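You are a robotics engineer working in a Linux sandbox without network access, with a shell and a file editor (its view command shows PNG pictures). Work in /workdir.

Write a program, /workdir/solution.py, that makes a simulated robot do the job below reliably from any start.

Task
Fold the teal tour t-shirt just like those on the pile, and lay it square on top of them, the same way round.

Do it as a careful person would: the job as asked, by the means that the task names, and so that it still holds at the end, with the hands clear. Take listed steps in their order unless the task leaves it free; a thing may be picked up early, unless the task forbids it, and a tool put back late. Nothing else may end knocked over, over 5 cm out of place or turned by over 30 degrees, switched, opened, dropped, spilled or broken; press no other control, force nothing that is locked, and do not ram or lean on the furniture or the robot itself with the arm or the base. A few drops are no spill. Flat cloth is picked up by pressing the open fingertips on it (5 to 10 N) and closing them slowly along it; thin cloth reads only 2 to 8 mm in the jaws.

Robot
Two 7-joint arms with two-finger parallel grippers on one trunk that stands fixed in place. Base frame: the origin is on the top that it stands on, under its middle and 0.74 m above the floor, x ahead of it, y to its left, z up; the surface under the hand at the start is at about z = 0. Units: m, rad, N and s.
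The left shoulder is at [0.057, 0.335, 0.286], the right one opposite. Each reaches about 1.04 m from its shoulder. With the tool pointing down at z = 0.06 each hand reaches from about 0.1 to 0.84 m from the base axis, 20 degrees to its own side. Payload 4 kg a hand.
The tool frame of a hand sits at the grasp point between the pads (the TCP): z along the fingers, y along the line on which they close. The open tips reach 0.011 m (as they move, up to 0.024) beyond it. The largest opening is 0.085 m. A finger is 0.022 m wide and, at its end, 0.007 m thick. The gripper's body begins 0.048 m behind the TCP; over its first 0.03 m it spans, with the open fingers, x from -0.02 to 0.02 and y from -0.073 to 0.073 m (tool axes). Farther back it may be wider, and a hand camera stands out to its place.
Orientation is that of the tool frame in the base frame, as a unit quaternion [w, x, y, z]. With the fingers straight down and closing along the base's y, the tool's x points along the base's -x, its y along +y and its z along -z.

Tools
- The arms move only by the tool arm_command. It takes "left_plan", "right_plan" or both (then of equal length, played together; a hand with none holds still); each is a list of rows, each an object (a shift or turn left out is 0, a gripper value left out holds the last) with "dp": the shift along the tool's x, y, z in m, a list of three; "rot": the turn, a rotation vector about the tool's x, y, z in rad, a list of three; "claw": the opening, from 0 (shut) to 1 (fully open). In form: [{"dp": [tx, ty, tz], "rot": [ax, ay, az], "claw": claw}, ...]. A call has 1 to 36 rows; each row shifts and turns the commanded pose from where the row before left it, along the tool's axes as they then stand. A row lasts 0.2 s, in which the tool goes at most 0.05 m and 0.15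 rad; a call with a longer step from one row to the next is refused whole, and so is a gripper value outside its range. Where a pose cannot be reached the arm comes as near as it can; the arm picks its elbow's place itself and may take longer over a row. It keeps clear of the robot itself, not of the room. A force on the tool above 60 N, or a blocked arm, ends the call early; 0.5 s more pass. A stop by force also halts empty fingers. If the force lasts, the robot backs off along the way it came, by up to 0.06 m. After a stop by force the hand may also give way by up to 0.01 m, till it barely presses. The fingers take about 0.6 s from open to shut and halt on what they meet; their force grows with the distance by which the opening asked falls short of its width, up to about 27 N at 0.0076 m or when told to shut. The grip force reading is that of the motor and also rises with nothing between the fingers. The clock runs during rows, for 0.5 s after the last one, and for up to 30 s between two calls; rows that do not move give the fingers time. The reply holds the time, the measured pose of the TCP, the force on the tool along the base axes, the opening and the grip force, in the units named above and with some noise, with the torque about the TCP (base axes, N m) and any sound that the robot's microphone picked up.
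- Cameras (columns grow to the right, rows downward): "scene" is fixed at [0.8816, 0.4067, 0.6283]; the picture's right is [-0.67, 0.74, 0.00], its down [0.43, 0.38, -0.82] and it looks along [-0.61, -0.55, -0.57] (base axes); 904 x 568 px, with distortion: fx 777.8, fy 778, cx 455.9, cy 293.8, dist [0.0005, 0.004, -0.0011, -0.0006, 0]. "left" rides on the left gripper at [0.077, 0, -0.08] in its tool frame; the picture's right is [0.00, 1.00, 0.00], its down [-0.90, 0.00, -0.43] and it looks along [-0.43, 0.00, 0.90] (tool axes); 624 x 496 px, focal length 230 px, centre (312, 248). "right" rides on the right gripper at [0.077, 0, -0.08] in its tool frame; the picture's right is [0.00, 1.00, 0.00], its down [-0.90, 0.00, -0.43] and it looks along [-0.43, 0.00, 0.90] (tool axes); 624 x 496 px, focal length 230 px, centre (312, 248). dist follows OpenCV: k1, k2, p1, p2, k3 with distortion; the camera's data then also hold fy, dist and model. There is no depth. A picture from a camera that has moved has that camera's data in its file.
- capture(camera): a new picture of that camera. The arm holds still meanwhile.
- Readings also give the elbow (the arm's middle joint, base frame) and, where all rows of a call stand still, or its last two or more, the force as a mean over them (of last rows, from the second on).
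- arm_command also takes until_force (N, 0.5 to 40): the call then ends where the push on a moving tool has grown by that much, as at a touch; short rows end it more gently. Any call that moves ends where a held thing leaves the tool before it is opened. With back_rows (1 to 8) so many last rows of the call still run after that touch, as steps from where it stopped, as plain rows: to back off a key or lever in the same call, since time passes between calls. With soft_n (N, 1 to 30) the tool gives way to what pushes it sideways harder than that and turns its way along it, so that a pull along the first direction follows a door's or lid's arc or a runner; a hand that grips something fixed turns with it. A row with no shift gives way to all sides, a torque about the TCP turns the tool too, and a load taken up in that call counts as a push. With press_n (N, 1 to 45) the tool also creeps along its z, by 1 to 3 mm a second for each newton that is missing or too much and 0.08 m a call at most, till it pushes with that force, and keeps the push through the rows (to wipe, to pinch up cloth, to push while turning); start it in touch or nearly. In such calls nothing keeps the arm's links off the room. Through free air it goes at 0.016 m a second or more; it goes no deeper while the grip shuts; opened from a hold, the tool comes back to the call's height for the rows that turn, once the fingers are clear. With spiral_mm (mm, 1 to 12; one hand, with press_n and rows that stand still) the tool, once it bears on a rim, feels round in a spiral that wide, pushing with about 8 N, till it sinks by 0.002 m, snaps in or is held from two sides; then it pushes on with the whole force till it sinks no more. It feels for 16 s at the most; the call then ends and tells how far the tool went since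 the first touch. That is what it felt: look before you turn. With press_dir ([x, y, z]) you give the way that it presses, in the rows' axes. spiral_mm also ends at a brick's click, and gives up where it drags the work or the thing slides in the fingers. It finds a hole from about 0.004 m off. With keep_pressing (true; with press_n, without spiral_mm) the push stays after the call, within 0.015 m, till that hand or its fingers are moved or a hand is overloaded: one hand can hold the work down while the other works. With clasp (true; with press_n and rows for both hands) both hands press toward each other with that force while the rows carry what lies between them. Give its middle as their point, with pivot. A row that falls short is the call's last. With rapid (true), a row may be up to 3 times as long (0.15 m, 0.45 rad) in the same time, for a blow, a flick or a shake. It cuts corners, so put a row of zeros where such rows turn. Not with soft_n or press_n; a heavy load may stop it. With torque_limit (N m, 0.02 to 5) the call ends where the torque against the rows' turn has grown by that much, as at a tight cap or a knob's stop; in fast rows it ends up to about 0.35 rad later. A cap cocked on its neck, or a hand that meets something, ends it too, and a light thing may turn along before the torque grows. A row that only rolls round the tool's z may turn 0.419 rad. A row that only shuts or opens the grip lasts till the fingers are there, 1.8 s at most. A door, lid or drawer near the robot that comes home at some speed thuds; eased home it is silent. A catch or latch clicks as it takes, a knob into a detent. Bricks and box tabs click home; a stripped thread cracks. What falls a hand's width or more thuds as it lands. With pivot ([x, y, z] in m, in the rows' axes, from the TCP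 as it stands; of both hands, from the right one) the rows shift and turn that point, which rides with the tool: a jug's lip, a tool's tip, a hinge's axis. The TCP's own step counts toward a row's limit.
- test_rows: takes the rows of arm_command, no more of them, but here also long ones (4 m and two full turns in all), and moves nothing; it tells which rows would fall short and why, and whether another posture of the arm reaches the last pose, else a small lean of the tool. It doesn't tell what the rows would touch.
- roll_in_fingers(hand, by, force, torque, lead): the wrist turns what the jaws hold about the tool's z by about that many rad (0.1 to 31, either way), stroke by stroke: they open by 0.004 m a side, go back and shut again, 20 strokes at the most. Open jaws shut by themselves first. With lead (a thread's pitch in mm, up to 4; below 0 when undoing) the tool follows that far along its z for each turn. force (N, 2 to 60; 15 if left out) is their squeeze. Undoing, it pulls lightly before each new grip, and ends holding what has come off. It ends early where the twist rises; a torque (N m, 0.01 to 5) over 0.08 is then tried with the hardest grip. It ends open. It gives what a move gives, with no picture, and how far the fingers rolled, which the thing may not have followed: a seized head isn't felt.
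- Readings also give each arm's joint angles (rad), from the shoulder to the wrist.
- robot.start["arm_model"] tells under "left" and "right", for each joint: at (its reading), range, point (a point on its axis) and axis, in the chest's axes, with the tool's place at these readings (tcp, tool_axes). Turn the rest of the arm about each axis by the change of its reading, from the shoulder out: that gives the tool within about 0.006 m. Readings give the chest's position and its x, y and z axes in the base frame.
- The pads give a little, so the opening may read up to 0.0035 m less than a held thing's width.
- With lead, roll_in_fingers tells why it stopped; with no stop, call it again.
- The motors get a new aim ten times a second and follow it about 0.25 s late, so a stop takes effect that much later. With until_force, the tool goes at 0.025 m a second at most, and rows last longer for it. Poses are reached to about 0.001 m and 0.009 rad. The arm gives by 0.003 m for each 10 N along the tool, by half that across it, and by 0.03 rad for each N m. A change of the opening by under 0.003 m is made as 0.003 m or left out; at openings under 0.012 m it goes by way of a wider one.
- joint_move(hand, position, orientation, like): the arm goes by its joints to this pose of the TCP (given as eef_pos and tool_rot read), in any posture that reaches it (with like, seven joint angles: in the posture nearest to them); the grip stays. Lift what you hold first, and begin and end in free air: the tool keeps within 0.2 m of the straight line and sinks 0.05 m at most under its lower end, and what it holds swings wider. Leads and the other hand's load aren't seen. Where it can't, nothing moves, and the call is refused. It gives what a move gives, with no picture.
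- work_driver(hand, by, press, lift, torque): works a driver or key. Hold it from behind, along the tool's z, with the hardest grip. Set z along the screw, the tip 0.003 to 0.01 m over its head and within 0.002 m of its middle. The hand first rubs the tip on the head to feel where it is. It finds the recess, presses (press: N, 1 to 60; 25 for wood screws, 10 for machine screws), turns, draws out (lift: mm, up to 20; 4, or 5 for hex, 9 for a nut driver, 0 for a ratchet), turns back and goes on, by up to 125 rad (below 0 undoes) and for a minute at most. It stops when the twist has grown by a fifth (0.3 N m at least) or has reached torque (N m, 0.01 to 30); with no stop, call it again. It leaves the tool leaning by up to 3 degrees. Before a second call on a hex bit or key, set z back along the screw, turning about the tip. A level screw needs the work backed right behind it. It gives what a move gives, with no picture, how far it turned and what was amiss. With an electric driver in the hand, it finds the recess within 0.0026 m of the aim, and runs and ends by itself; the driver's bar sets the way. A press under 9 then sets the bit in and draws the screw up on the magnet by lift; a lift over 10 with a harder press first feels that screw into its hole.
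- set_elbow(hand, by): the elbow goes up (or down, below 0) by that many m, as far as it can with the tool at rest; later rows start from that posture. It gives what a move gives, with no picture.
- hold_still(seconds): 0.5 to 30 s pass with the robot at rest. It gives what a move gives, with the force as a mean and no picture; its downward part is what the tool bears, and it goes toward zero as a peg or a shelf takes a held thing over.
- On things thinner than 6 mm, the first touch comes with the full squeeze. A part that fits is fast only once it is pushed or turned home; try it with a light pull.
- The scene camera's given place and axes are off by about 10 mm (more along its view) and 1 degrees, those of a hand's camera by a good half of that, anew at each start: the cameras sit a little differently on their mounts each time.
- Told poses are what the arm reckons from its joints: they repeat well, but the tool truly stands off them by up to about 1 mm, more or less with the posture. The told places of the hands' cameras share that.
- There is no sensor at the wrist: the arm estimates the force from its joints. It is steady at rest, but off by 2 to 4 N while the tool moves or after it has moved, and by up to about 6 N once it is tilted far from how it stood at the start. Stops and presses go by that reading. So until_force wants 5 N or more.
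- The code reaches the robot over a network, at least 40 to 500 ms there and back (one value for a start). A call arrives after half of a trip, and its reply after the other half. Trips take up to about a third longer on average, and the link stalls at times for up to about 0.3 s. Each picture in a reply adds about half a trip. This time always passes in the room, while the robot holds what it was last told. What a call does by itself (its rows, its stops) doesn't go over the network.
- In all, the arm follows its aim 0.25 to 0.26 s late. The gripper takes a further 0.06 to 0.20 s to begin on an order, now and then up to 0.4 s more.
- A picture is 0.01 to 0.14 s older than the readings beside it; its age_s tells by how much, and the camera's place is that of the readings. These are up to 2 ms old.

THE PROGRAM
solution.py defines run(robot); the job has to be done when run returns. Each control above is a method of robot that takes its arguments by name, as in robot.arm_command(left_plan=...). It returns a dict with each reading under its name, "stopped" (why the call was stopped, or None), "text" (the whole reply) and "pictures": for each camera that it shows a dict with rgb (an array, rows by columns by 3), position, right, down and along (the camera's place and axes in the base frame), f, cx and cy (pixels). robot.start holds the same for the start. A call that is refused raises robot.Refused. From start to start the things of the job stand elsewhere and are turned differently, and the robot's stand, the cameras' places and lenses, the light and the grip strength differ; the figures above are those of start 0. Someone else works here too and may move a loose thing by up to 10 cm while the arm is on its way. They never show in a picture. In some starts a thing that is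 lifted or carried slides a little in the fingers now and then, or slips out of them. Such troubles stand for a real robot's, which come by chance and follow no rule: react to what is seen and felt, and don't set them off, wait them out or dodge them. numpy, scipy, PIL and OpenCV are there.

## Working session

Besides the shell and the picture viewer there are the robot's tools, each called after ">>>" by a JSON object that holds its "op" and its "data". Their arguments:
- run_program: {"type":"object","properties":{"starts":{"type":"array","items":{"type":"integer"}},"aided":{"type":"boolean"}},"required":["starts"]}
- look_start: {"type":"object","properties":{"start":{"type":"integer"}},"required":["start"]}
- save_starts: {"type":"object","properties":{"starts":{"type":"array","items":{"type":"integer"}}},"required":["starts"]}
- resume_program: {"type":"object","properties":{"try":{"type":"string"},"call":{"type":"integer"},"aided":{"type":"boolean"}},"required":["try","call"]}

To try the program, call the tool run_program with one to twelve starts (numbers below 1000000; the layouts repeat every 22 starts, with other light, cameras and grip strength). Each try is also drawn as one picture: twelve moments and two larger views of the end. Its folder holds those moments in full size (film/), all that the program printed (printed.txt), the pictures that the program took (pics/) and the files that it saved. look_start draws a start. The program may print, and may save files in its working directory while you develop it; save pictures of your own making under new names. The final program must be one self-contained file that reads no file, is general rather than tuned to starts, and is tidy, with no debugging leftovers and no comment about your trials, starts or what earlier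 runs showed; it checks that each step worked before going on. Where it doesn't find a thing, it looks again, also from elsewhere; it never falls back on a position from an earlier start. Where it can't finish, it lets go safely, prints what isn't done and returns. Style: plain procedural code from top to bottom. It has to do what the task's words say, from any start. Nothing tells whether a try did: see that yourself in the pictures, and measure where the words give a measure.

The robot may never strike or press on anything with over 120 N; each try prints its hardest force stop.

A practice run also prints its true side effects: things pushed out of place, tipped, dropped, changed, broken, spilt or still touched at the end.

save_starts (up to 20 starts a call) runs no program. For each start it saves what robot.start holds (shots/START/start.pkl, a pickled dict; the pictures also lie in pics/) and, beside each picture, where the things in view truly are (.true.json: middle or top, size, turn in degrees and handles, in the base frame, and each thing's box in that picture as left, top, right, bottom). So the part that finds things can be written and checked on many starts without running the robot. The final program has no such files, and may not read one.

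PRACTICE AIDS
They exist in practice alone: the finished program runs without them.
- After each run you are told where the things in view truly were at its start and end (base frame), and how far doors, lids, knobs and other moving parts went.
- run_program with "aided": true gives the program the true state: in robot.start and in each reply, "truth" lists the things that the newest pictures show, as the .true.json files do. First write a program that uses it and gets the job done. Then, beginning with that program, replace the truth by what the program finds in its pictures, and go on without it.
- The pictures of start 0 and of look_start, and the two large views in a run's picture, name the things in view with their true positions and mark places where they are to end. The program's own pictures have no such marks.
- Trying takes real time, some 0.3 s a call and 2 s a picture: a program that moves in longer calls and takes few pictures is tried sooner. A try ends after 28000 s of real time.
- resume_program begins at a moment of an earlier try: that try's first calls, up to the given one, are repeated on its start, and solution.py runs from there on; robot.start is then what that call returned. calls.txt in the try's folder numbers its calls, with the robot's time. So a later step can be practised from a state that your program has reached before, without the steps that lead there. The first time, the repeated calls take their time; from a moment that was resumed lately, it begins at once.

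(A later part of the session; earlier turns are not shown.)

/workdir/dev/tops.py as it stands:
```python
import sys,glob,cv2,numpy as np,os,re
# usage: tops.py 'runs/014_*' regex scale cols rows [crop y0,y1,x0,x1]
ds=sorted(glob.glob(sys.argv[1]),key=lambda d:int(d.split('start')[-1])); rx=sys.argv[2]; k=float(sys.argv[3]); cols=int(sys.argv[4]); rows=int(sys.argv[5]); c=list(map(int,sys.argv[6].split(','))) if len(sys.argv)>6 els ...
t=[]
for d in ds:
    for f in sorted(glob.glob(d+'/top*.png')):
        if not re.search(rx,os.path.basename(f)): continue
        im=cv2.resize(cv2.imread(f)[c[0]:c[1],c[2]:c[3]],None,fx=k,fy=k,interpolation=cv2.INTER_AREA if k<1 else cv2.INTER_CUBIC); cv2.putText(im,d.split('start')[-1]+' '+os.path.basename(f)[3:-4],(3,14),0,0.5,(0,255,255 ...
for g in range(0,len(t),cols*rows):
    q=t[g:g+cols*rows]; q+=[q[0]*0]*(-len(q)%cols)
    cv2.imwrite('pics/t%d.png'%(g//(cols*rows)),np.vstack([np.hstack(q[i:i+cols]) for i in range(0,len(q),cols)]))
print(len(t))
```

>>> {"op": "run_program", "data": {"starts": [44,45,47,50,51,53,54,56,57,60,63,46], "aided": true}}

```text
start 44: the program ran to its end; ended at 598 s after 211 calls; force stops 0; side effects: none; picture: runs/015_start44/film.png
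truly, at the start (base frame, m): teal tour t-shirt middle [0.553, -0.042, 0.041], its own corners (two of the hem, then the upper outer ends) [[0.442, -0.131, 0.002], [0.538, -0.032, 0.001], [0.57, -0.156, 0.003], [0.449, -0.057, 0.001]], the middle of its top edge [0.637, 0.07, 0.009], 13% lying open; folded tour t-shirt middle [0.694, -0.292, 0.049], turned 118.0 degrees; folded tour t-shirt middle [0.686, -0.293, 0.029], turned 119.0 degrees; folded tour t-shirt middle [0.687, -0.302, 0.009], turned 116.0 degrees
truly, at the end (base frame, m): teal tour t-shirt middle [0.762, -0.284, 0.071], its own corners (two of the hem, then the upper outer ends) [[0.737, -0.265, 0.06], [0.67, -0.341, 0.072], [0.7, -0.354, 0.067], [0.705, -0.308, 0.06]], the middle of its top edge [0.575, -0.384, 0.061], 31% lying open
The shirt is not folded neatly on the pile: the shirt does not lie square on the pile

start 45: the program ran to its end; ended at 241 s after 94 calls; force stops 0; side effects: none; picture: runs/015_start45/film.png
truly, at the start (base frame, m): teal tour t-shirt middle [0.488, 0.022, 0.041], its own corners (two of the hem, then the upper outer ends) [[0.358, -0.038, 0.002], [0.476, 0.036, 0.001], [0.477, -0.093, 0.003], [0.384, 0.033, 0.001]], the middle of its top edge [0.597, 0.11, 0.009], 13% lying open; folded tour t-shirt middle [0.681, -0.306, 0.049], turned 126.0 degrees; folded tour t-shirt middle [0.666, -0.302, 0.029], turned 127.0 degrees; folded tour t-shirt middle [0.668, -0.312, 0.009], turned 124.0 degrees
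truly, at the end (base frame, m): teal tour t-shirt middle [0.698, -0.297, 0.076], its own corners (two of the hem, then the upper outer ends) [[0.604, -0.264, 0.06], [0.54, -0.283, 0.069], [0.678, -0.349, 0.082], [0.681, -0.353, 0.064]], the middle of its top edge [0.585, -0.383, 0.068], 27% lying open
The shirt lies folded on the pile.

start 47: the program ran to its end; ended at 536 s after 185 calls; force stops 0; side effects: none; picture: runs/015_start47/film.png
truly, at the start (base frame, m): teal tour t-shirt middle [0.47, 0.103, 0.041], its own corners (two of the hem, then the upper outer ends) [[0.337, 0.153, 0.002], [0.472, 0.122, 0.001], [0.381, 0.031, 0.003], [0.405, 0.185, 0.001]], the middle of its top edge [0.61, 0.087, 0.009], 13% lying open; folded tour t-shirt middle [0.357, -0.24, 0.049], turned 95.0 degrees; folded tour t-shirt middle [0.348, -0.242, 0.029], turned 97.0 degrees; folded tour t-shirt middle [0.343, -0.246, 0.009], turned 94.0 degrees
truly, at the end (base frame, m): teal tour t-shirt middle [0.393, -0.009, 0.044], its own corners (two of the hem, then the upper outer ends) [[0.371, 0.12, 0.006], [0.252, -0.042, 0.002], [0.254, -0.184, 0.069], [0.387, -0.007, 0.096]], the middle of its top edge [0.396, 0.054, 0.07], 23% lying open
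The shirt is not folded neatly on the pile: the collar does not come to lie open

start 50: the program ran to its end; ended at 251 s after 92 calls; force stops 0; side effects: none; picture: runs/015_start50/film.png
truly, at the start (base frame, m): teal tour t-shirt middle [0.442, -0.002, 0.041], its own corners (two of the hem, then the upper outer ends) [[0.304, 0.035, 0.002], [0.441, 0.017, 0.001], [0.359, -0.083, 0.003], [0.369, 0.074, 0.001]], the middle of its top edge [0.582, -0.004, 0.009], 13% lying open; folded tour t-shirt middle [0.453, -0.36, 0.049], turned 91.0 degrees; folded tour t-shirt middle [0.444, -0.357, 0.029], turned 92.0 degrees; folded tour t-shirt middle [0.437, -0.36, 0.009], turned 90.0 degrees
truly, at the end (base frame, m): teal tour t-shirt middle [0.482, -0.365, 0.074], its own corners (two of the hem, then the upper outer ends) [[0.393, -0.337, 0.064], [0.429, -0.308, 0.064], [0.428, -0.405, 0.076], [0.459, -0.403, 0.06]], the middle of its top edge [0.346, -0.364, 0.06], 26% lying open
The shirt is not folded neatly on the pile: cloth sticks out beside the pile

start 51: the program ran to its end; ended at 364 s after 137 calls; force stops 0; side effects: none; picture: runs/015_start51/film.png
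truly, at the start (base frame, m): teal tour t-shirt middle [0.511, -0.109, 0.041], its own corners (two of the hem, then the upper outer ends) [[0.402, -0.201, 0.002], [0.496, -0.099, 0.001], [0.531, -0.223, 0.003], [0.408, -0.126, 0.001]], the middle of its top edge [0.594, 0.005, 0.009], 13% lying open; folded tour t-shirt middle [0.687, -0.375, 0.049], turned 118.0 degrees; folded tour t-shirt middle [0.679, -0.375, 0.029], turned 119.0 degrees; folded tour t-shirt middle [0.68, -0.385, 0.009], turned 116.0 degrees
truly, at the end (base frame, m): teal tour t-shirt middle [0.771, -0.342, 0.072], its own corners (two of the hem, then the upper outer ends) [[0.881, -0.288, 0.002], [0.864, -0.314, 0.057], [0.681, -0.451, 0.07], [0.698, -0.356, 0.06]], the middle of its top edge [0.594, -0.445, 0.061], 28% lying open
The shirt is not folded neatly on the pile: the shirt does not lie square on the pile

start 53: the program ran to its end; ended at 529 s after 185 calls; force stops 0; side effects: none; picture: runs/015_start53/film.png
truly, at the start (base frame, m): teal tour t-shirt middle [0.387, 0.092, 0.041], its own corners (two of the hem, then the upper outer ends) [[0.246, 0.107, 0.002], [0.384, 0.11, 0.001], [0.319, -0.001, 0.003], [0.303, 0.155, 0.001]], the middle of its top edge [0.526, 0.112, 0.009], 13% lying open; folded tour t-shirt middle [0.371, -0.255, 0.049], turned 85.0 degrees; folded tour t-shirt middle [0.362, -0.244, 0.029], turned 86.0 degrees; folded tour t-shirt middle [0.356, -0.247, 0.009], turned 83.0 degrees
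truly, at the end (base frame, m): teal tour t-shirt middle [0.402, -0.043, 0.048], its own corners (two of the hem, then the upper outer ends) [[0.264, -0.049, 0.014], [0.419, 0.071, 0.005], [0.395, -0.065, 0.095], [0.286, -0.214, 0.066]], the middle of its top edge [0.348, 0.047, 0.045], 20% lying open
The shirt is not folded neatly on the pile: the collar does not come to lie open

start 54: the program ran to its end; ended at 267 s after 93 calls; force stops 0; side effects: none; picture: runs/015_start54/film.png
truly, at the start (base frame, m): teal tour t-shirt middle [0.474, 0.032, 0.041], its own corners (two of the hem, then the upper outer ends) [[0.37, -0.066, 0.002], [0.458, 0.041, 0.001], [0.5, -0.081, 0.003], [0.372, 0.009, 0.001]], the middle of its top edge [0.55, 0.15, 0.009], 13% lying open; folded tour t-shirt middle [0.616, -0.246, 0.049], turned 131.0 degrees; folded tour t-shirt middle [0.603, -0.247, 0.029], turned 132.0 degrees; folded tour t-shirt middle [0.601, -0.253, 0.009], turned 130.0 degrees
truly, at the end (base frame, m): teal tour t-shirt middle [0.68, -0.208, 0.077], its own corners (two of the hem, then the upper outer ends) [[0.699, -0.149, 0.06], [0.812, -0.144, 0.038], [0.629, -0.305, 0.081], [0.595, -0.263, 0.06]], the middle of its top edge [0.555, -0.331, 0.061], 27% lying open
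The shirt is not folded neatly on the pile: cloth sticks out beside the pile

start 56: the program ran to its end; ended at 267 s after 90 calls; force stops 0; side effects: none; picture: runs/015_start56/film.png
truly, at the start (base frame, m): teal tour t-shirt middle [0.425, 0.016, 0.041], its own corners (two of the hem, then the upper outer ends) [[0.312, 0.103, 0.002], [0.432, 0.033, 0.001], [0.318, -0.028, 0.003], [0.387, 0.113, 0.001]], the middle of its top edge [0.554, -0.041, 0.009], 13% lying open; folded tour t-shirt middle [0.437, -0.31, 0.049], turned 84.0 degrees; folded tour t-shirt middle [0.427, -0.298, 0.029], turned 85.0 degrees; folded tour t-shirt middle [0.422, -0.301, 0.009], turned 82.0 degrees
truly, at the end (base frame, m): teal tour t-shirt middle [0.505, -0.344, 0.074], its own corners (two of the hem, then the upper outer ends) [[0.536, -0.336, 0.06], [0.631, -0.385, 0.034], [0.428, -0.373, 0.071], [0.421, -0.314, 0.063]], the middle of its top edge [0.389, -0.287, 0.085], 25% lying open
The shirt is not folded neatly on the pile: cloth sticks out beside the pile

start 57: the program ran to its end; ended at 402 s after 132 calls; force stops 0; side effects: none; picture: runs/015_start57/film.png
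truly, at the start (base frame, m): teal tour t-shirt middle [0.347, 0.022, 0.041], its own corners (two of the hem, then the upper outer ends) [[0.223, -0.048, 0.002], [0.334, 0.035, 0.001], [0.345, -0.093, 0.003], [0.242, 0.025, 0.001]], the middle of its top edge [0.448, 0.119, 0.009], 13% lying open; folded tour t-shirt middle [0.66, -0.256, 0.049], turned 136.0 degrees; folded tour t-shirt middle [0.651, -0.261, 0.029], turned 137.0 degrees; folded tour t-shirt middle [0.649, -0.267, 0.009], turned 135.0 degrees
truly, at the end (base frame, m): teal tour t-shirt middle [0.464, -0.135, 0.041], its own corners (two of the hem, then the upper outer ends) [[0.689, -0.216, 0.076], [0.503, -0.228, 0.083], [0.35, -0.107, 0.017], [0.402, -0.123, 0.033]], the middle of its top edge [0.366, -0.198, 0.035], 18% lying open
The shirt is not folded neatly on the pile: the collar does not come to lie open

start 60: the program ran to its end; ended at 363 s after 134 calls; force stops 0; side effects: none; picture: runs/015_start60/film.png
truly, at the start (base frame, m): teal tour t-shirt middle [0.495, 0.059, 0.041], its own corners (two of the hem, then the upper outer ends) [[0.372, -0.012, 0.002], [0.482, 0.071, 0.001], [0.494, -0.057, 0.003], [0.39, 0.061, 0.001]], the middle of its top edge [0.596, 0.156, 0.009], 13% lying open; folded tour t-shirt middle [0.627, -0.29, 0.049], turned 139.0 degrees; folded tour t-shirt middle [0.621, -0.297, 0.029], turned 140.0 degrees; folded tour t-shirt middle [0.62, -0.303, 0.009], turned 138.0 degrees
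truly, at the end (base frame, m): teal tour t-shirt middle [0.702, -0.264, 0.069], its own corners (two of the hem, then the upper outer ends) [[0.696, -0.2, 0.06], [0.84, -0.22, 0.031], [0.655, -0.361, 0.064], [0.597, -0.303, 0.06]], the middle of its top edge [0.538, -0.415, 0.061], 31% lying open
The shirt is not folded neatly on the pile: cloth sticks out beside the pile

start 63: the program ran to its end; ended at 553 s after 185 calls; force stops 0; side effects: none; picture: runs/015_start63/film.png
truly, at the start (base frame, m): teal tour t-shirt middle [0.474, 0.072, 0.041], its own corners (two of the hem, then the upper outer ends) [[0.332, 0.086, 0.002], [0.471, 0.09, 0.001], [0.407, -0.021, 0.003], [0.39, 0.135, 0.001]], the middle of its top edge [0.613, 0.093, 0.009], 13% lying open; folded tour t-shirt middle [0.481, -0.296, 0.049], turned 97.0 degrees; folded tour t-shirt middle [0.472, -0.297, 0.029], turned 98.0 degrees; folded tour t-shirt middle [0.467, -0.305, 0.009], turned 96.0 degrees
truly, at the end (base frame, m): teal tour t-shirt middle [0.39, -0.044, 0.033], its own corners (two of the hem, then the upper outer ends) [[0.537, 0.015, 0.002], [0.428, -0.047, 0.113], [0.518, 0.014, 0.002], [0.19, -0.198, 0.006]], the middle of its top edge [0.372, -0.086, 0.001], 19% lying open
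The shirt is not folded neatly on the pile: the collar does not come to lie open

start 46: the program ran to its end; ended at 329 s after 111 calls; force stops 0; side effects: none; picture: runs/015_start46/film.png
truly, at the start (base frame, m): teal tour t-shirt middle [0.279, -0.004, 0.041], its own corners (two of the hem, then the upper outer ends) [[0.189, -0.115, 0.002], [0.262, 0.002, 0.001], [0.32, -0.112, 0.003], [0.181, -0.041, 0.001]], the middle of its top edge [0.338, 0.123, 0.009], 13% lying open; folded tour t-shirt middle [0.524, -0.243, 0.049], turned 123.0 degrees; folded tour t-shirt middle [0.51, -0.241, 0.029], turned 124.0 degrees; folded tour t-shirt middle [0.512, -0.25, 0.009], turned 122.0 degrees
truly, at the end (base frame, m): teal tour t-shirt middle [0.574, -0.225, 0.076], its own corners (two of the hem, then the upper outer ends) [[0.539, -0.246, 0.071], [0.497, -0.231, 0.088], [0.51, -0.322, 0.065], [0.541, -0.272, 0.061]], the middle of its top edge [0.439, -0.35, 0.061], 28% lying open
The shirt is not folded neatly on the pile: cloth sticks out beside the pile
```

```bash
cd /workdir; for d in runs/015_*; do echo "#### $d"; grep -h "MISHAP\|ERR\|REFUSED\|TEXT\|COLLAR\|PRINT\|RESULT\|WIDTH\|LINE\|PILE" $d/log.txt | cut -c1-260; grep "^[0-9]" $d/log.txt | tail -1 | cut -c1-60; done | head -330
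```

```text
#### runs/015_start44
   PILE [0.694, -0.292, 0.049] 118.0
  PILEFIT [0.691, -0.292] 118.2 [0.271, 0.356, 0.058] margins [0.074, 0.08, 0.057, 0.019, 0.047, 0.037]
   ERR [0.0, 0.011]
   ERR [0.0, 0.01]
  END WIDTH 0.131
  END WIDTH 0.131
   PILE [0.698, -0.294, 0.049] 119.0
  LINE right [0.647, -0.222, 0.0, 0.738, 0.685] side -1
  PILEFIT [0.702, -0.305] 120.3 [0.247, 0.358, 0.058] margins [0.076, 0.08, 0.057, 0.019, 0.055, 0.045]
  COLLAR 0.0071 [0.481, -0.002, -1.36, -0.858, 0.818, 0.575]
  END WIDTH 0.131
   PILE [0.711, -0.298, 0.049] 122.0
   PILE [0.711, -0.299, 0.049] 122.0
  LINE right [0.647, -0.222, 0.0, 0.738, 0.717] side -1
  COLLAR 0.0030 [0.511, -0.122, -0.76, 0.625, 0.161, 0.952]
  END WIDTH 0.069
   TEXT time: 266.2 left_eef_pos: [0.3155, 0.0908, 0.5714] left_tool_rot: [0.109, 0.967, 0.219, 0.065] left_contact_force: [0.5, -3.1, -1.4] left_wrist_torque: [0.21, -0.08, -0.06] left_finger_gap: 0.0034 left_grip_force: 38.6 left_joint angles: [0.878, 0.007,
   ERR [0.001, 0.019]
   PILE [0.711, -0.298, 0.049] 122.0
  LINE left [0.727, -0.09, 0.0, 2.134, 0.715] side -1
  COLLAR 0.0067 [0.694, -0.164, 2.069, 0.132, 1.551, 1.018]
  MISHAP spread the collar does not come to lie open
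  END WIDTH 0.092
  END WIDTH 0.059
  LINE left [0.727, -0.09, 0.0, 2.134, 0.733] side -1
  COLLAR 0.0045 [0.702, -0.046, 3.658, 1.558, 0.03, 1.07]
  END WIDTH 0.096
  LINE left [0.727, -0.09, 0.0, 2.134, 0.735] side -1
  COLLAR 0.0056 [0.747, -0.025, 3.654, 1.544, 0.154, 0.998]
  END WIDTH 0.094
  LINE right [0.647, -0.222, 0.0, 0.738, 0.728] side -1
  COLLAR 0.0016 [0.265, -0.148, -0.101, 0.489, 0.48, 0.951]
  PILEFIT [0.708, -0.295] 122.7 [0.279, 0.353, 0.058] margins [0.076, 0.08, 0.057, 0.019, 0.055, 0.045]
  PRINT [0.61, -0.116] 125.2 u [-0.242, 0.295] vmin 0.005 L [0.324, 0.337, 0.349] top [0.01, 0.009, 0.028, 0.048, 0.058] truth [[-0.231, 0.081], [0.126, 0.043], [0.243, 0.179], [-0.258, 0.113], [0.013, 0.058]]
  RESULT sun [-0.001, 0.197] turn 3.9
  RESULT out 0.055 {'corners': [[0.14, 0.342], [0.133, 0.036], [-0.155, 0.058], [-0.147, 0.396]], 'own_corners': [[0.009, 0.217], [-0.018, 0.119], [-0.046, 0.138], [-0.01, 0.167]], 'neck': [[-0.003, 0.016]]} 0.104
  MISHAP check the shirt does not lie square on the pile
211 travel<withdraw l w2940 t 598.1  | l [0.3, 0.62, 0.45] F
#### runs/015_start45
   PILE [0.681, -0.306, 0.049] 126.0
  PILEFIT [0.678, -0.304] 126.2 [0.272, 0.358, 0.058] margins [0.076, 0.08, 0.056, 0.019, 0.05, 0.04]
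   ERR [0.0, 0.01]
   ERR [0.0, 0.009]
  END WIDTH 0.068
  END WIDTH 0.095
  LINE right [0.647, -0.222, 0.0, 0.738, 0.716] side -1
  COLLAR 0.0022 [0.258, -0.125, -0.088, 0.53, 0.52, 0.945]
  PILEFIT [0.678, -0.304] 126.3 [0.272, 0.357, 0.058] margins [0.076, 0.08, 0.056, 0.019, 0.05, 0.04]
  PRINT [0.588, -0.092] 137.5 u [-0.263, 0.257] vmin 0.008 L [0.313, 0.316, 0.313] top [0.022, 0.011, 0.013, 0.017, 0.017] truth [[-0.244, 0.063], [0.141, 0.065], [0.257, 0.17], [-0.268, 0.146], [-0.008, 0.038]]
  RESULT sun [-0.005, 0.183] turn -0.9
  RESULT out 0.016 {'corners': [[0.126, 0.343], [0.138, 0.044], [-0.132, 0.029], [-0.122, 0.352]], 'own_corners': [[0.076, 0.143], [0.099, 0.08], [-0.036, 0.152], [-0.041, 0.152]], 'neck': [[-0.009, 0.057]]} 0.112
94 travel<withdraw r w1370 t 240.9  | l [0.3, 0.62, 0.449] F
#### runs/015_start46
   PILE [0.524, -0.243, 0.049] 123.0
  PILEFIT [0.521, -0.244] 123.8 [0.271, 0.358, 0.052] margins [0.015, 0.064, -0.01, -0.025, -0.011, -0.035]
   ERR [0.0, 0.009]
  END WIDTH 0.076
  END WIDTH 0.122
  LINE right [0.587, -0.448, 0.0, 0.873, 0.732] side -1
  COLLAR 0.0024 [0.249, -0.392, -0.057, 0.464, 0.514, 0.895]
  END WIDTH 0.114
  LINE left [0.498, -0.29, 0.0, 1.316, 0.733] side -1
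  COLLAR 0.0027 [0.155, -0.38, 0.519, 0.634, 0.49, 0.944]
  PILEFIT [0.522, -0.244] 124.5 [0.271, 0.358, 0.052] margins [0.015, 0.064, -0.01, -0.025, -0.011, -0.035]
  PRINT [0.16, -0.113] 34.3 u [-0.177, 0.269] vmin 0.007 L [0.359, 0.364, 0.37] top [0.044, 0.017, 0.025, 0.017, 0.035] truth [[-0.152, 0.149], [0.186, 0.211], [0.217, 0.193], [-0.235, 0.219], [-0.016, 0.019]]
  RESULT sun [0.007, 0.181] turn 3.1
  RESULT out 0.054 {'corners': [[0.125, 0.366], [0.085, 0.038], [-0.12, 0.053], [-0.139, 0.393]], 'own_corners': [[-0.011, 0.192], [0.025, 0.166], [-0.058, 0.125], [-0.034, 0.179]], 'neck': [[-0.04, 0.051]]} 0.11
  MISHAP check cloth sticks out beside the pile
111 travel<withdraw l w1888 t 328.9  | l [0.3, 0.62, 0.45] F
#### runs/015_start47
   PILE [0.357, -0.24, 0.049] 95.0
  PILEFIT [0.355, -0.238] 96.1 [0.267, 0.351, 0.062] margins [0.059, 0.077, 0.007, 0.036, 0.02, 0.018]
   ERR [0.0, 0.009]
   ERR [0.0, 0.009]
  END WIDTH 0.117
  END WIDTH 0.091
  LINE left [0.613, -0.107, 0.0, 1.531, 0.665] side -1
  COLLAR 0.0063 [0.438, 0.034, 0.237, 0.284, 0.642, 0.909]
  END WIDTH 0.105
  LINE left [0.613, -0.107, 0.0, 1.531, 0.732] side -1
  COLLAR 0.0060 [0.491, 0.187, -1.198, 0.02, 0.412, 0.684]
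  END WIDTH 0.100
  LINE left [0.613, -0.107, 0.0, 1.531, 0.733] side -1
  COLLAR 0.0065 [0.512, 0.179, -1.364, -0.934, 0.012, 0.917]
  MISHAP spread the collar does not come to lie open
  END WIDTH 0.102
  END WIDTH 0.059
  LINE left [0.613, -0.107, 0.0, 1.531, 0.734] side -1
  COLLAR 0.0024 [0.478, 0.22, -0.933, 0.51, 0.47, 0.961]
  END WIDTH 0.096
  LINE right [0.132, 0.33, 0.0, 1.745, 0.733] side 1
  COLLAR 0.0058 [0.088, 0.439, -0.033, -0.393, 0.298, 0.946]
  END WIDTH 0.046
  LINE left [0.613, -0.107, 0.0, 1.531, 0.736] side -1
  COLLAR 0.0073 [0.622, 0.068, 2.984, 0.369, 0.376, 0.979]
  MISHAP spread the collar does not come to lie open
185 travel<withdraw l w2829 t 536.4  | l [0.3, 0.62, 0.449] 
#### runs/015_start50
   PILE [0.453, -0.36, 0.049] 91.0
  PILEFIT [0.45, -0.358] 91.7 [0.272, 0.356, 0.059] margins [0.078, 0.08, 0.047, 0.069, 0.048, 0.026]
   ERR [0.0, 0.01]
  END WIDTH 0.108
  END WIDTH 0.157
  LINE right [0.148, 0.242, 0.0, 1.705, 0.736] side 1
  COLLAR 0.0022 [0.451, 0.108, 2.682, 0.452, 0.376, 0.892]
  PILEFIT [0.45, -0.358] 91.7 [0.272, 0.356, 0.059] margins [0.078, 0.08, 0.047, 0.069, 0.048, 0.026]
  PRINT [0.627, 0.124] 161.9 u [-0.269, 0.282] vmin 0.021 L [0.358, 0.365, 0.366] top [0.042, 0.022, 0.043, 0.026, 0.048] truth [[-0.207, 0.238], [0.192, 0.207], [0.24, 0.182], [-0.258, 0.214], [0.005, 0.036]]
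  RESULT sun [0.008, 0.168] turn 1.0
  RESULT out 0.026 {'corners': [[-0.135, 0.366], [0.129, 0.349], [0.117, 0.064], [-0.152, 0.057]], 'own_corners': [[0.022, 0.122], [0.05, 0.159], [-0.047, 0.155], [-0.046, 0.186]], 'neck': [[-0.003, 0.074]]} 0.114
  MISHAP check cloth sticks out beside the pile
92 travel<withdraw l w1539 t 250.5  | l [0.3, 0.62, 0.45] F[
#### runs/015_start51
   PILE [0.687, -0.375, 0.049] 118.0
  PILEFIT [0.685, -0.373] 118.2 [0.272, 0.357, 0.054] margins [0.074, 0.079, 0.054, 0.005, 0.052, 0.042]
   ERR [0.0, 0.011]
   ERR [0.0, 0.013]
  END WIDTH 0.139
  END WIDTH 0.145
  LINE right [0.63, -0.257, 0.0, 0.698, 0.712] side -1
  COLLAR 0.0044 [0.257, -0.199, -0.026, 0.534, 0.524, 0.797]
  END WIDTH 0.149
  LINE right [0.63, -0.257, 0.0, 0.698, 0.711] side -1
  COLLAR 0.0017 [0.554, 0.121, -1.554, 0.628, 0.481, 0.984]
  END WIDTH 0.072
  LINE left [0.708, -0.195, 0.0, 2.0, 0.735] side -1
  COLLAR 0.0021 [0.327, -0.124, -0.309, 0.525, 0.459, 0.953]
  PILEFIT [0.685, -0.373] 118.2 [0.272, 0.357, 0.054] margins [0.074, 0.079, 0.054, 0.005, 0.052, 0.042]
  PILEFIT [0.685, -0.373] 118.3 [0.272, 0.356, 0.054] margins [0.074, 0.079, 0.054, 0.005, 0.052, 0.042]
  PRINT [0.333, -0.197] 51.6 u [-0.27, 0.297] vmin 0.014 L [0.358, 0.366, 0.367] top [0.04, 0.014, 0.034, 0.016, 0.044] truth [[-0.25, 0.135], [0.16, 0.178], [0.262, 0.22], [-0.198, 0.185], [0.005, 0.025]]
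  RESULT sun [0.012, 0.201] turn 3.2
  RESULT out 0.087 {'corners': [[0.098, 0.396], [0.11, 0.078], [-0.101, 0.065], [-0.156, 0.419]], 'own_corners': [[-0.018, 0.391], [-0.033, 0.364], [-0.067, 0.138], [0.009, 0.198]], 'neck': [[-0.02, 0.064]]} 0.143
  MISHAP check the shirt does not lie square on the pile
137 travel<withdraw l w1996 t 363.8  | l [0.3, 0.62, 0.45] F
#### runs/015_start53
   PILE [0.371, -0.255, 0.049] 85.0
  PILEFIT [0.371, -0.252] 85.4 [0.27, 0.355, 0.053] margins [0.065, 0.078, 0.015, 0.036, 0.023, 0.018]
   ERR [0.0, 0.011]
  END WIDTH 0.069
  END WIDTH 0.127
  LINE right [0.132, 0.338, 0.0, 1.745, 0.736] side 1
  COLLAR 0.0014 [0.481, 0.164, 2.544, 0.451, 0.404, 0.973]
  END WIDTH 0.067
  LINE left [0.587, -0.15, 0.0, 1.625, 0.733] side -1
  COLLAR 0.0019 [0.245, 0.024, -0.725, 0.425, 0.666, 0.945]
  END WIDTH 0.130
  LINE right [0.132, 0.338, 0.0, 1.745, 0.733] side 1
  COLLAR 0.0059 [0.419, 0.394, 3.356, -0.407, 0.545, 0.599]
  MISHAP spread the collar does not come to lie open
  END WIDTH 0.090
  END WIDTH 0.106
  LINE left [0.587, -0.15, 0.0, 1.625, 0.735] side -1
  COLLAR 0.0099 [0.346, 0.005, -1.792, -0.988, 0.266, 0.336]
  END WIDTH 0.107
  LINE left [0.587, -0.15, 0.0, 1.625, 0.734] side -1
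  COLLAR 0.0047 [0.597, 0.033, 3.455, 0.441, -0.358, 0.84]
  END WIDTH 0.113
  LINE left [0.587, -0.15, 0.0, 1.625, 0.733] side -1
  COLLAR 0.0066 [0.608, 0.0, 3.24, 0.264, 0.283, 0.845]
  MISHAP spread the collar does not come to lie open
185 travel<withdraw l w2915 t 529.3  | l [0.3, 0.62, 0.449] 
#### runs/015_start54
   PILE [0.616, -0.246, 0.049] 131.0
  PILEFIT [0.613, -0.245] 131.8 [0.273, 0.358, 0.055] margins [0.067, 0.079, 0.045, 0.019, 0.025, 0.015]
  END WIDTH 0.063
  END WIDTH 0.052
   PILE [0.626, -0.246, 0.049] 132.0
   PILE [0.627, -0.247, 0.049] 132.0
  LINE left [0.603, -0.247, 0.0, 1.396, 0.735] side -1
  COLLAR 0.0022 [0.312, 0.033, -0.963, 0.513, 0.555, 0.965]
   PILE [0.63, -0.254, 0.049] 134.0
  PILEFIT [0.624, -0.245] 134.4 [0.29, 0.351, 0.055] margins [0.068, 0.079, 0.045, 0.019, 0.023, 0.016]
  PILEFIT [0.624, -0.245] 134.6 [0.29, 0.352, 0.055] margins [0.068, 0.079, 0.045, 0.019, 0.023, 0.016]
  PRINT [0.311, -0.094] 59.5 u [-0.255, 0.273] vmin 0.005 L [0.348, 0.359, 0.367] top [0.033, 0.007, 0.025, 0.014, 0.048] truth [[-0.238, 0.202], [0.154, 0.134], [0.203, 0.175], [-0.249, 0.242], [-0.006, 0.018]]
  RESULT sun [0.004, 0.181] turn -3.8
  RESULT out 0.075 {'corners': [[-0.126, 0.417], [0.129, 0.349], [0.134, 0.079], [-0.132, 0.08]], 'own_corners': [[0.016, 0.297], [-0.06, 0.381], [-0.046, 0.138], [0.008, 0.143]], 'neck': [[-0.013, 0.067]]} 0.127
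  MISHAP check cloth sticks out beside the pile
93 travel<withdraw l w1424 t 267.1  | l [0.3, 0.619, 0.45] F
#### runs/015_start56
   PILE [0.437, -0.31, 0.049] 84.0
  PILEFIT [0.434, -0.307] 84.2 [0.268, 0.354, 0.061] margins [0.074, 0.079, 0.045, 0.064, 0.046, 0.026]
   ERR [0.0, 0.009]
   ERR [0.0, 0.011]
  END WIDTH 0.083
  END WIDTH 0.126
  LINE right [0.148, 0.277, 0.0, 1.705, 0.734] side 1
  COLLAR 0.0022 [0.371, 0.033, 2.442, 0.499, 0.512, 0.949]
  PILEFIT [0.434, -0.308] 84.2 [0.268, 0.354, 0.061] margins [0.074, 0.079, 0.045, 0.064, 0.046, 0.026]
  PRINT [0.381, -0.086] 69.7 u [-0.226, 0.283] vmin 0.050 L [0.327, 0.336, 0.34] top [0.055, 0.066, 0.077, 0.089, 0.081] truth [[-0.198, 0.106], [0.182, 0.086], [0.279, 0.182], [-0.121, 0.087], [0.032, 0.128]]
   ERR [0.006, 0.01]
  RESULT sun [-0.013, 0.187] turn 4.9
  RESULT out 0.066 {'corners': [[0.127, 0.343], [0.111, 0.063], [-0.151, 0.089], [-0.132, 0.41]], 'own_corners': [[-0.018, 0.282], [-0.057, 0.381], [-0.066, 0.178], [-0.008, 0.165]], 'neck': [[0.016, 0.131]]} 0.112
  MISHAP check cloth sticks out beside the pile
90 travel<withdraw l w1489 t 266.4  | l [0.3, 0.62, 0.45] F[
#### runs/015_start57
   PILE [0.66, -0.256, 0.049] 136.0
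  PILEFIT [0.659, -0.257] 137.2 [0.275, 0.361, 0.052] margins [0.057, 0.076, 0.015, -0.009, 0.021, 0.005]
  PILEFIT [0.659, -0.256] 137.0 [0.275, 0.361, 0.052] margins [0.057, 0.076, 0.015, -0.009, 0.021, 0.005]
   ERR [0.0, 0.009]
  END WIDTH 0.108
  MISHAP hang stopped in row 13 (left hand): the held thing left the tool; the commanded pose is now the measured one
  END WIDTH 0.120
  END WIDTH 0.070
  LINE left [0.683, -0.037, 0.0, 2.403, 0.734] side -1
  COLLAR 0.0036 [0.344, 0.054, 0.12, 0.854, 0.067, 1.075]
  END WIDTH 0.103
   TEXT time: 282.0 left_eef_pos: [0.2529, 0.0196, 0.5724] left_tool_rot: [0.079, 0.939, -0.319, 0.104] left_contact_force: [-0.1, -1.7, 1.0] left_wrist_torque: [0.12, -0.24, -0.08] left_finger_gap: 0.0061 left_grip_force: 6.6 left_joint angles: [1.11, 0.038, 
   ERR [0.017, 0.027]
  LINE left [0.683, -0.037, 0.0, 2.403, 0.691] side -1
  COLLAR 0.0061 [0.634, -0.083, 2.348, 0.13, 1.607, 1.019]
  END WIDTH 0.125
   TEXT time: 350.2 left_eef_pos: [0.2402, 0.0294, 0.573] left_tool_rot: [0.087, 0.969, -0.212, 0.091] left_contact_force: [0.7, -0.9, 0.3] left_wrist_torque: [0.18, -0.24, -0.04] left_finger_gap: 0.0052 left_grip_force: 2.7 left_joint angles: [0.925, 0.017, -
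  LINE left [0.683, -0.037, 0.0, 2.403, 0.728] side -1
  COLLAR 0.0027 [0.388, 0.023, -0.026, 0.357, 0.393, 1.034]
  MISHAP spread the collar does not come to lie open
132 travel<withdraw l w2189 t 401.6  | l [0.299, 0.62, 0.45]
#### runs/015_start60
   PILE [0.627, -0.29, 0.049] 139.0
  PILEFIT [0.624, -0.291] 139.7 [0.273, 0.358, 0.051] margins [0.066, 0.079, 0.03, 0.005, 0.033, 0.016]
   ERR [0.0, 0.011]
   ERR [0.0, 0.01]
  END WIDTH 0.093
  END WIDTH 0.085
   PILE [0.628, -0.29, 0.049] 140.0
  LINE left [0.56, -0.3, 0.0, 1.262, 0.734] side -1
  COLLAR 0.0018 [0.214, -0.429, 0.437, 0.431, 0.579, 0.97]
  END WIDTH 0.181
   PILE [0.636, -0.303, 0.049] 137.0
  LINE right [0.63, -0.257, 0.0, 0.698, 0.72] side -1
  COLLAR 0.0063 [0.59, 0.152, 4.511, 0.646, 0.625, 0.57]
  END WIDTH 0.048
  LINE left [0.56, -0.3, 0.0, 1.262, 0.736] side -1
  COLLAR 0.0021 [0.325, 0.022, -1.062, 0.491, 0.464, 0.968]
  PILEFIT [0.63, -0.302] 138.3 [0.281, 0.358, 0.051] margins [0.066, 0.079, 0.03, 0.005, 0.033, 0.016]
  PRINT [0.265, -0.126] 44.7 u [-0.233, 0.292] vmin 0.008 L [0.347, 0.358, 0.373] top [0.036, 0.008, 0.031, 0.019, 0.051] truth [[-0.213, 0.163], [0.123, 0.167], [0.264, 0.185], [-0.22, 0.216], [0.0, 0.024]]
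  RESULT sun [0.004, 0.176] turn -2.1
  RESULT out 0.060 {'corners': [[-0.159, 0.404], [0.127, 0.368], [0.115, 0.028], [-0.137, 0.057]], 'own_corners': [[0.019, 0.298], [-0.102, 0.379], [-0.058, 0.151], [0.024, 0.156]], 'neck': [[-0.006, 0.033]]} 0.11
  MISHAP check cloth sticks out beside the pile
134 travel<withdraw l w2014 t 362.9  | l [0.3, 0.62, 0.45] F
#### runs/015_start63
   PILE [0.481, -0.296, 0.049] 97.0
  PILEFIT [0.48, -0.295] 97.8 [0.271, 0.358, 0.056] margins [0.073, 0.079, 0.046, 0.067, 0.044, 0.027]
   ERR [0.0, 0.01]
  END WIDTH 0.110
  END WIDTH 0.081
  LINE left [0.622, -0.17, 0.0, 1.531, 0.655] side -1
  COLLAR 0.0052 [0.527, 0.054, 0.092, 1.158, -0.043, 0.978]
  END WIDTH 0.146
  LINE left [0.622, -0.17, 0.0, 1.531, 0.616] side -1
  COLLAR 0.0120 [0.455, -0.004, -1.401, 0.517, -0.045, 0.986]
  END WIDTH 0.136
  LINE left [0.622, -0.17, 0.0, 1.531, 0.733] side -1
  COLLAR 0.0037 [0.417, 0.064, -0.308, 1.103, -0.227, 0.991]
  MISHAP spread the collar does not come to lie open
  END WIDTH 0.092
  END WIDTH 0.089
  LINE left [0.622, -0.17, 0.0, 1.531, 0.734] side -1
  COLLAR 0.0087 [0.195, -0.118, 0.109, 0.241, 0.542, 0.537]
  END WIDTH 0.098
  LINE left [0.622, -0.17, 0.0, 1.531, 0.734] side -1
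  COLLAR 0.0097 [0.635, -0.053, 3.077, 1.362, 2.937, 0.863]
  END WIDTH 0.129
  LINE left [0.622, -0.17, 0.0, 1.531, 0.718] side -1
  COLLAR 0.0071 [0.258, 0.066, -1.752, 0.204, 1.546, 1.022]
  MISHAP spread the collar does not come to lie open
185 travel<withdraw l w2848 t 553.0  | l [0.3, 0.62, 0.45] F
```

```bash
cd /workdir; python3 dev/tops.py 'runs/015_*' 'halve|stacked' 0.9 5 5 20,400,130,550
```

```text
16
```

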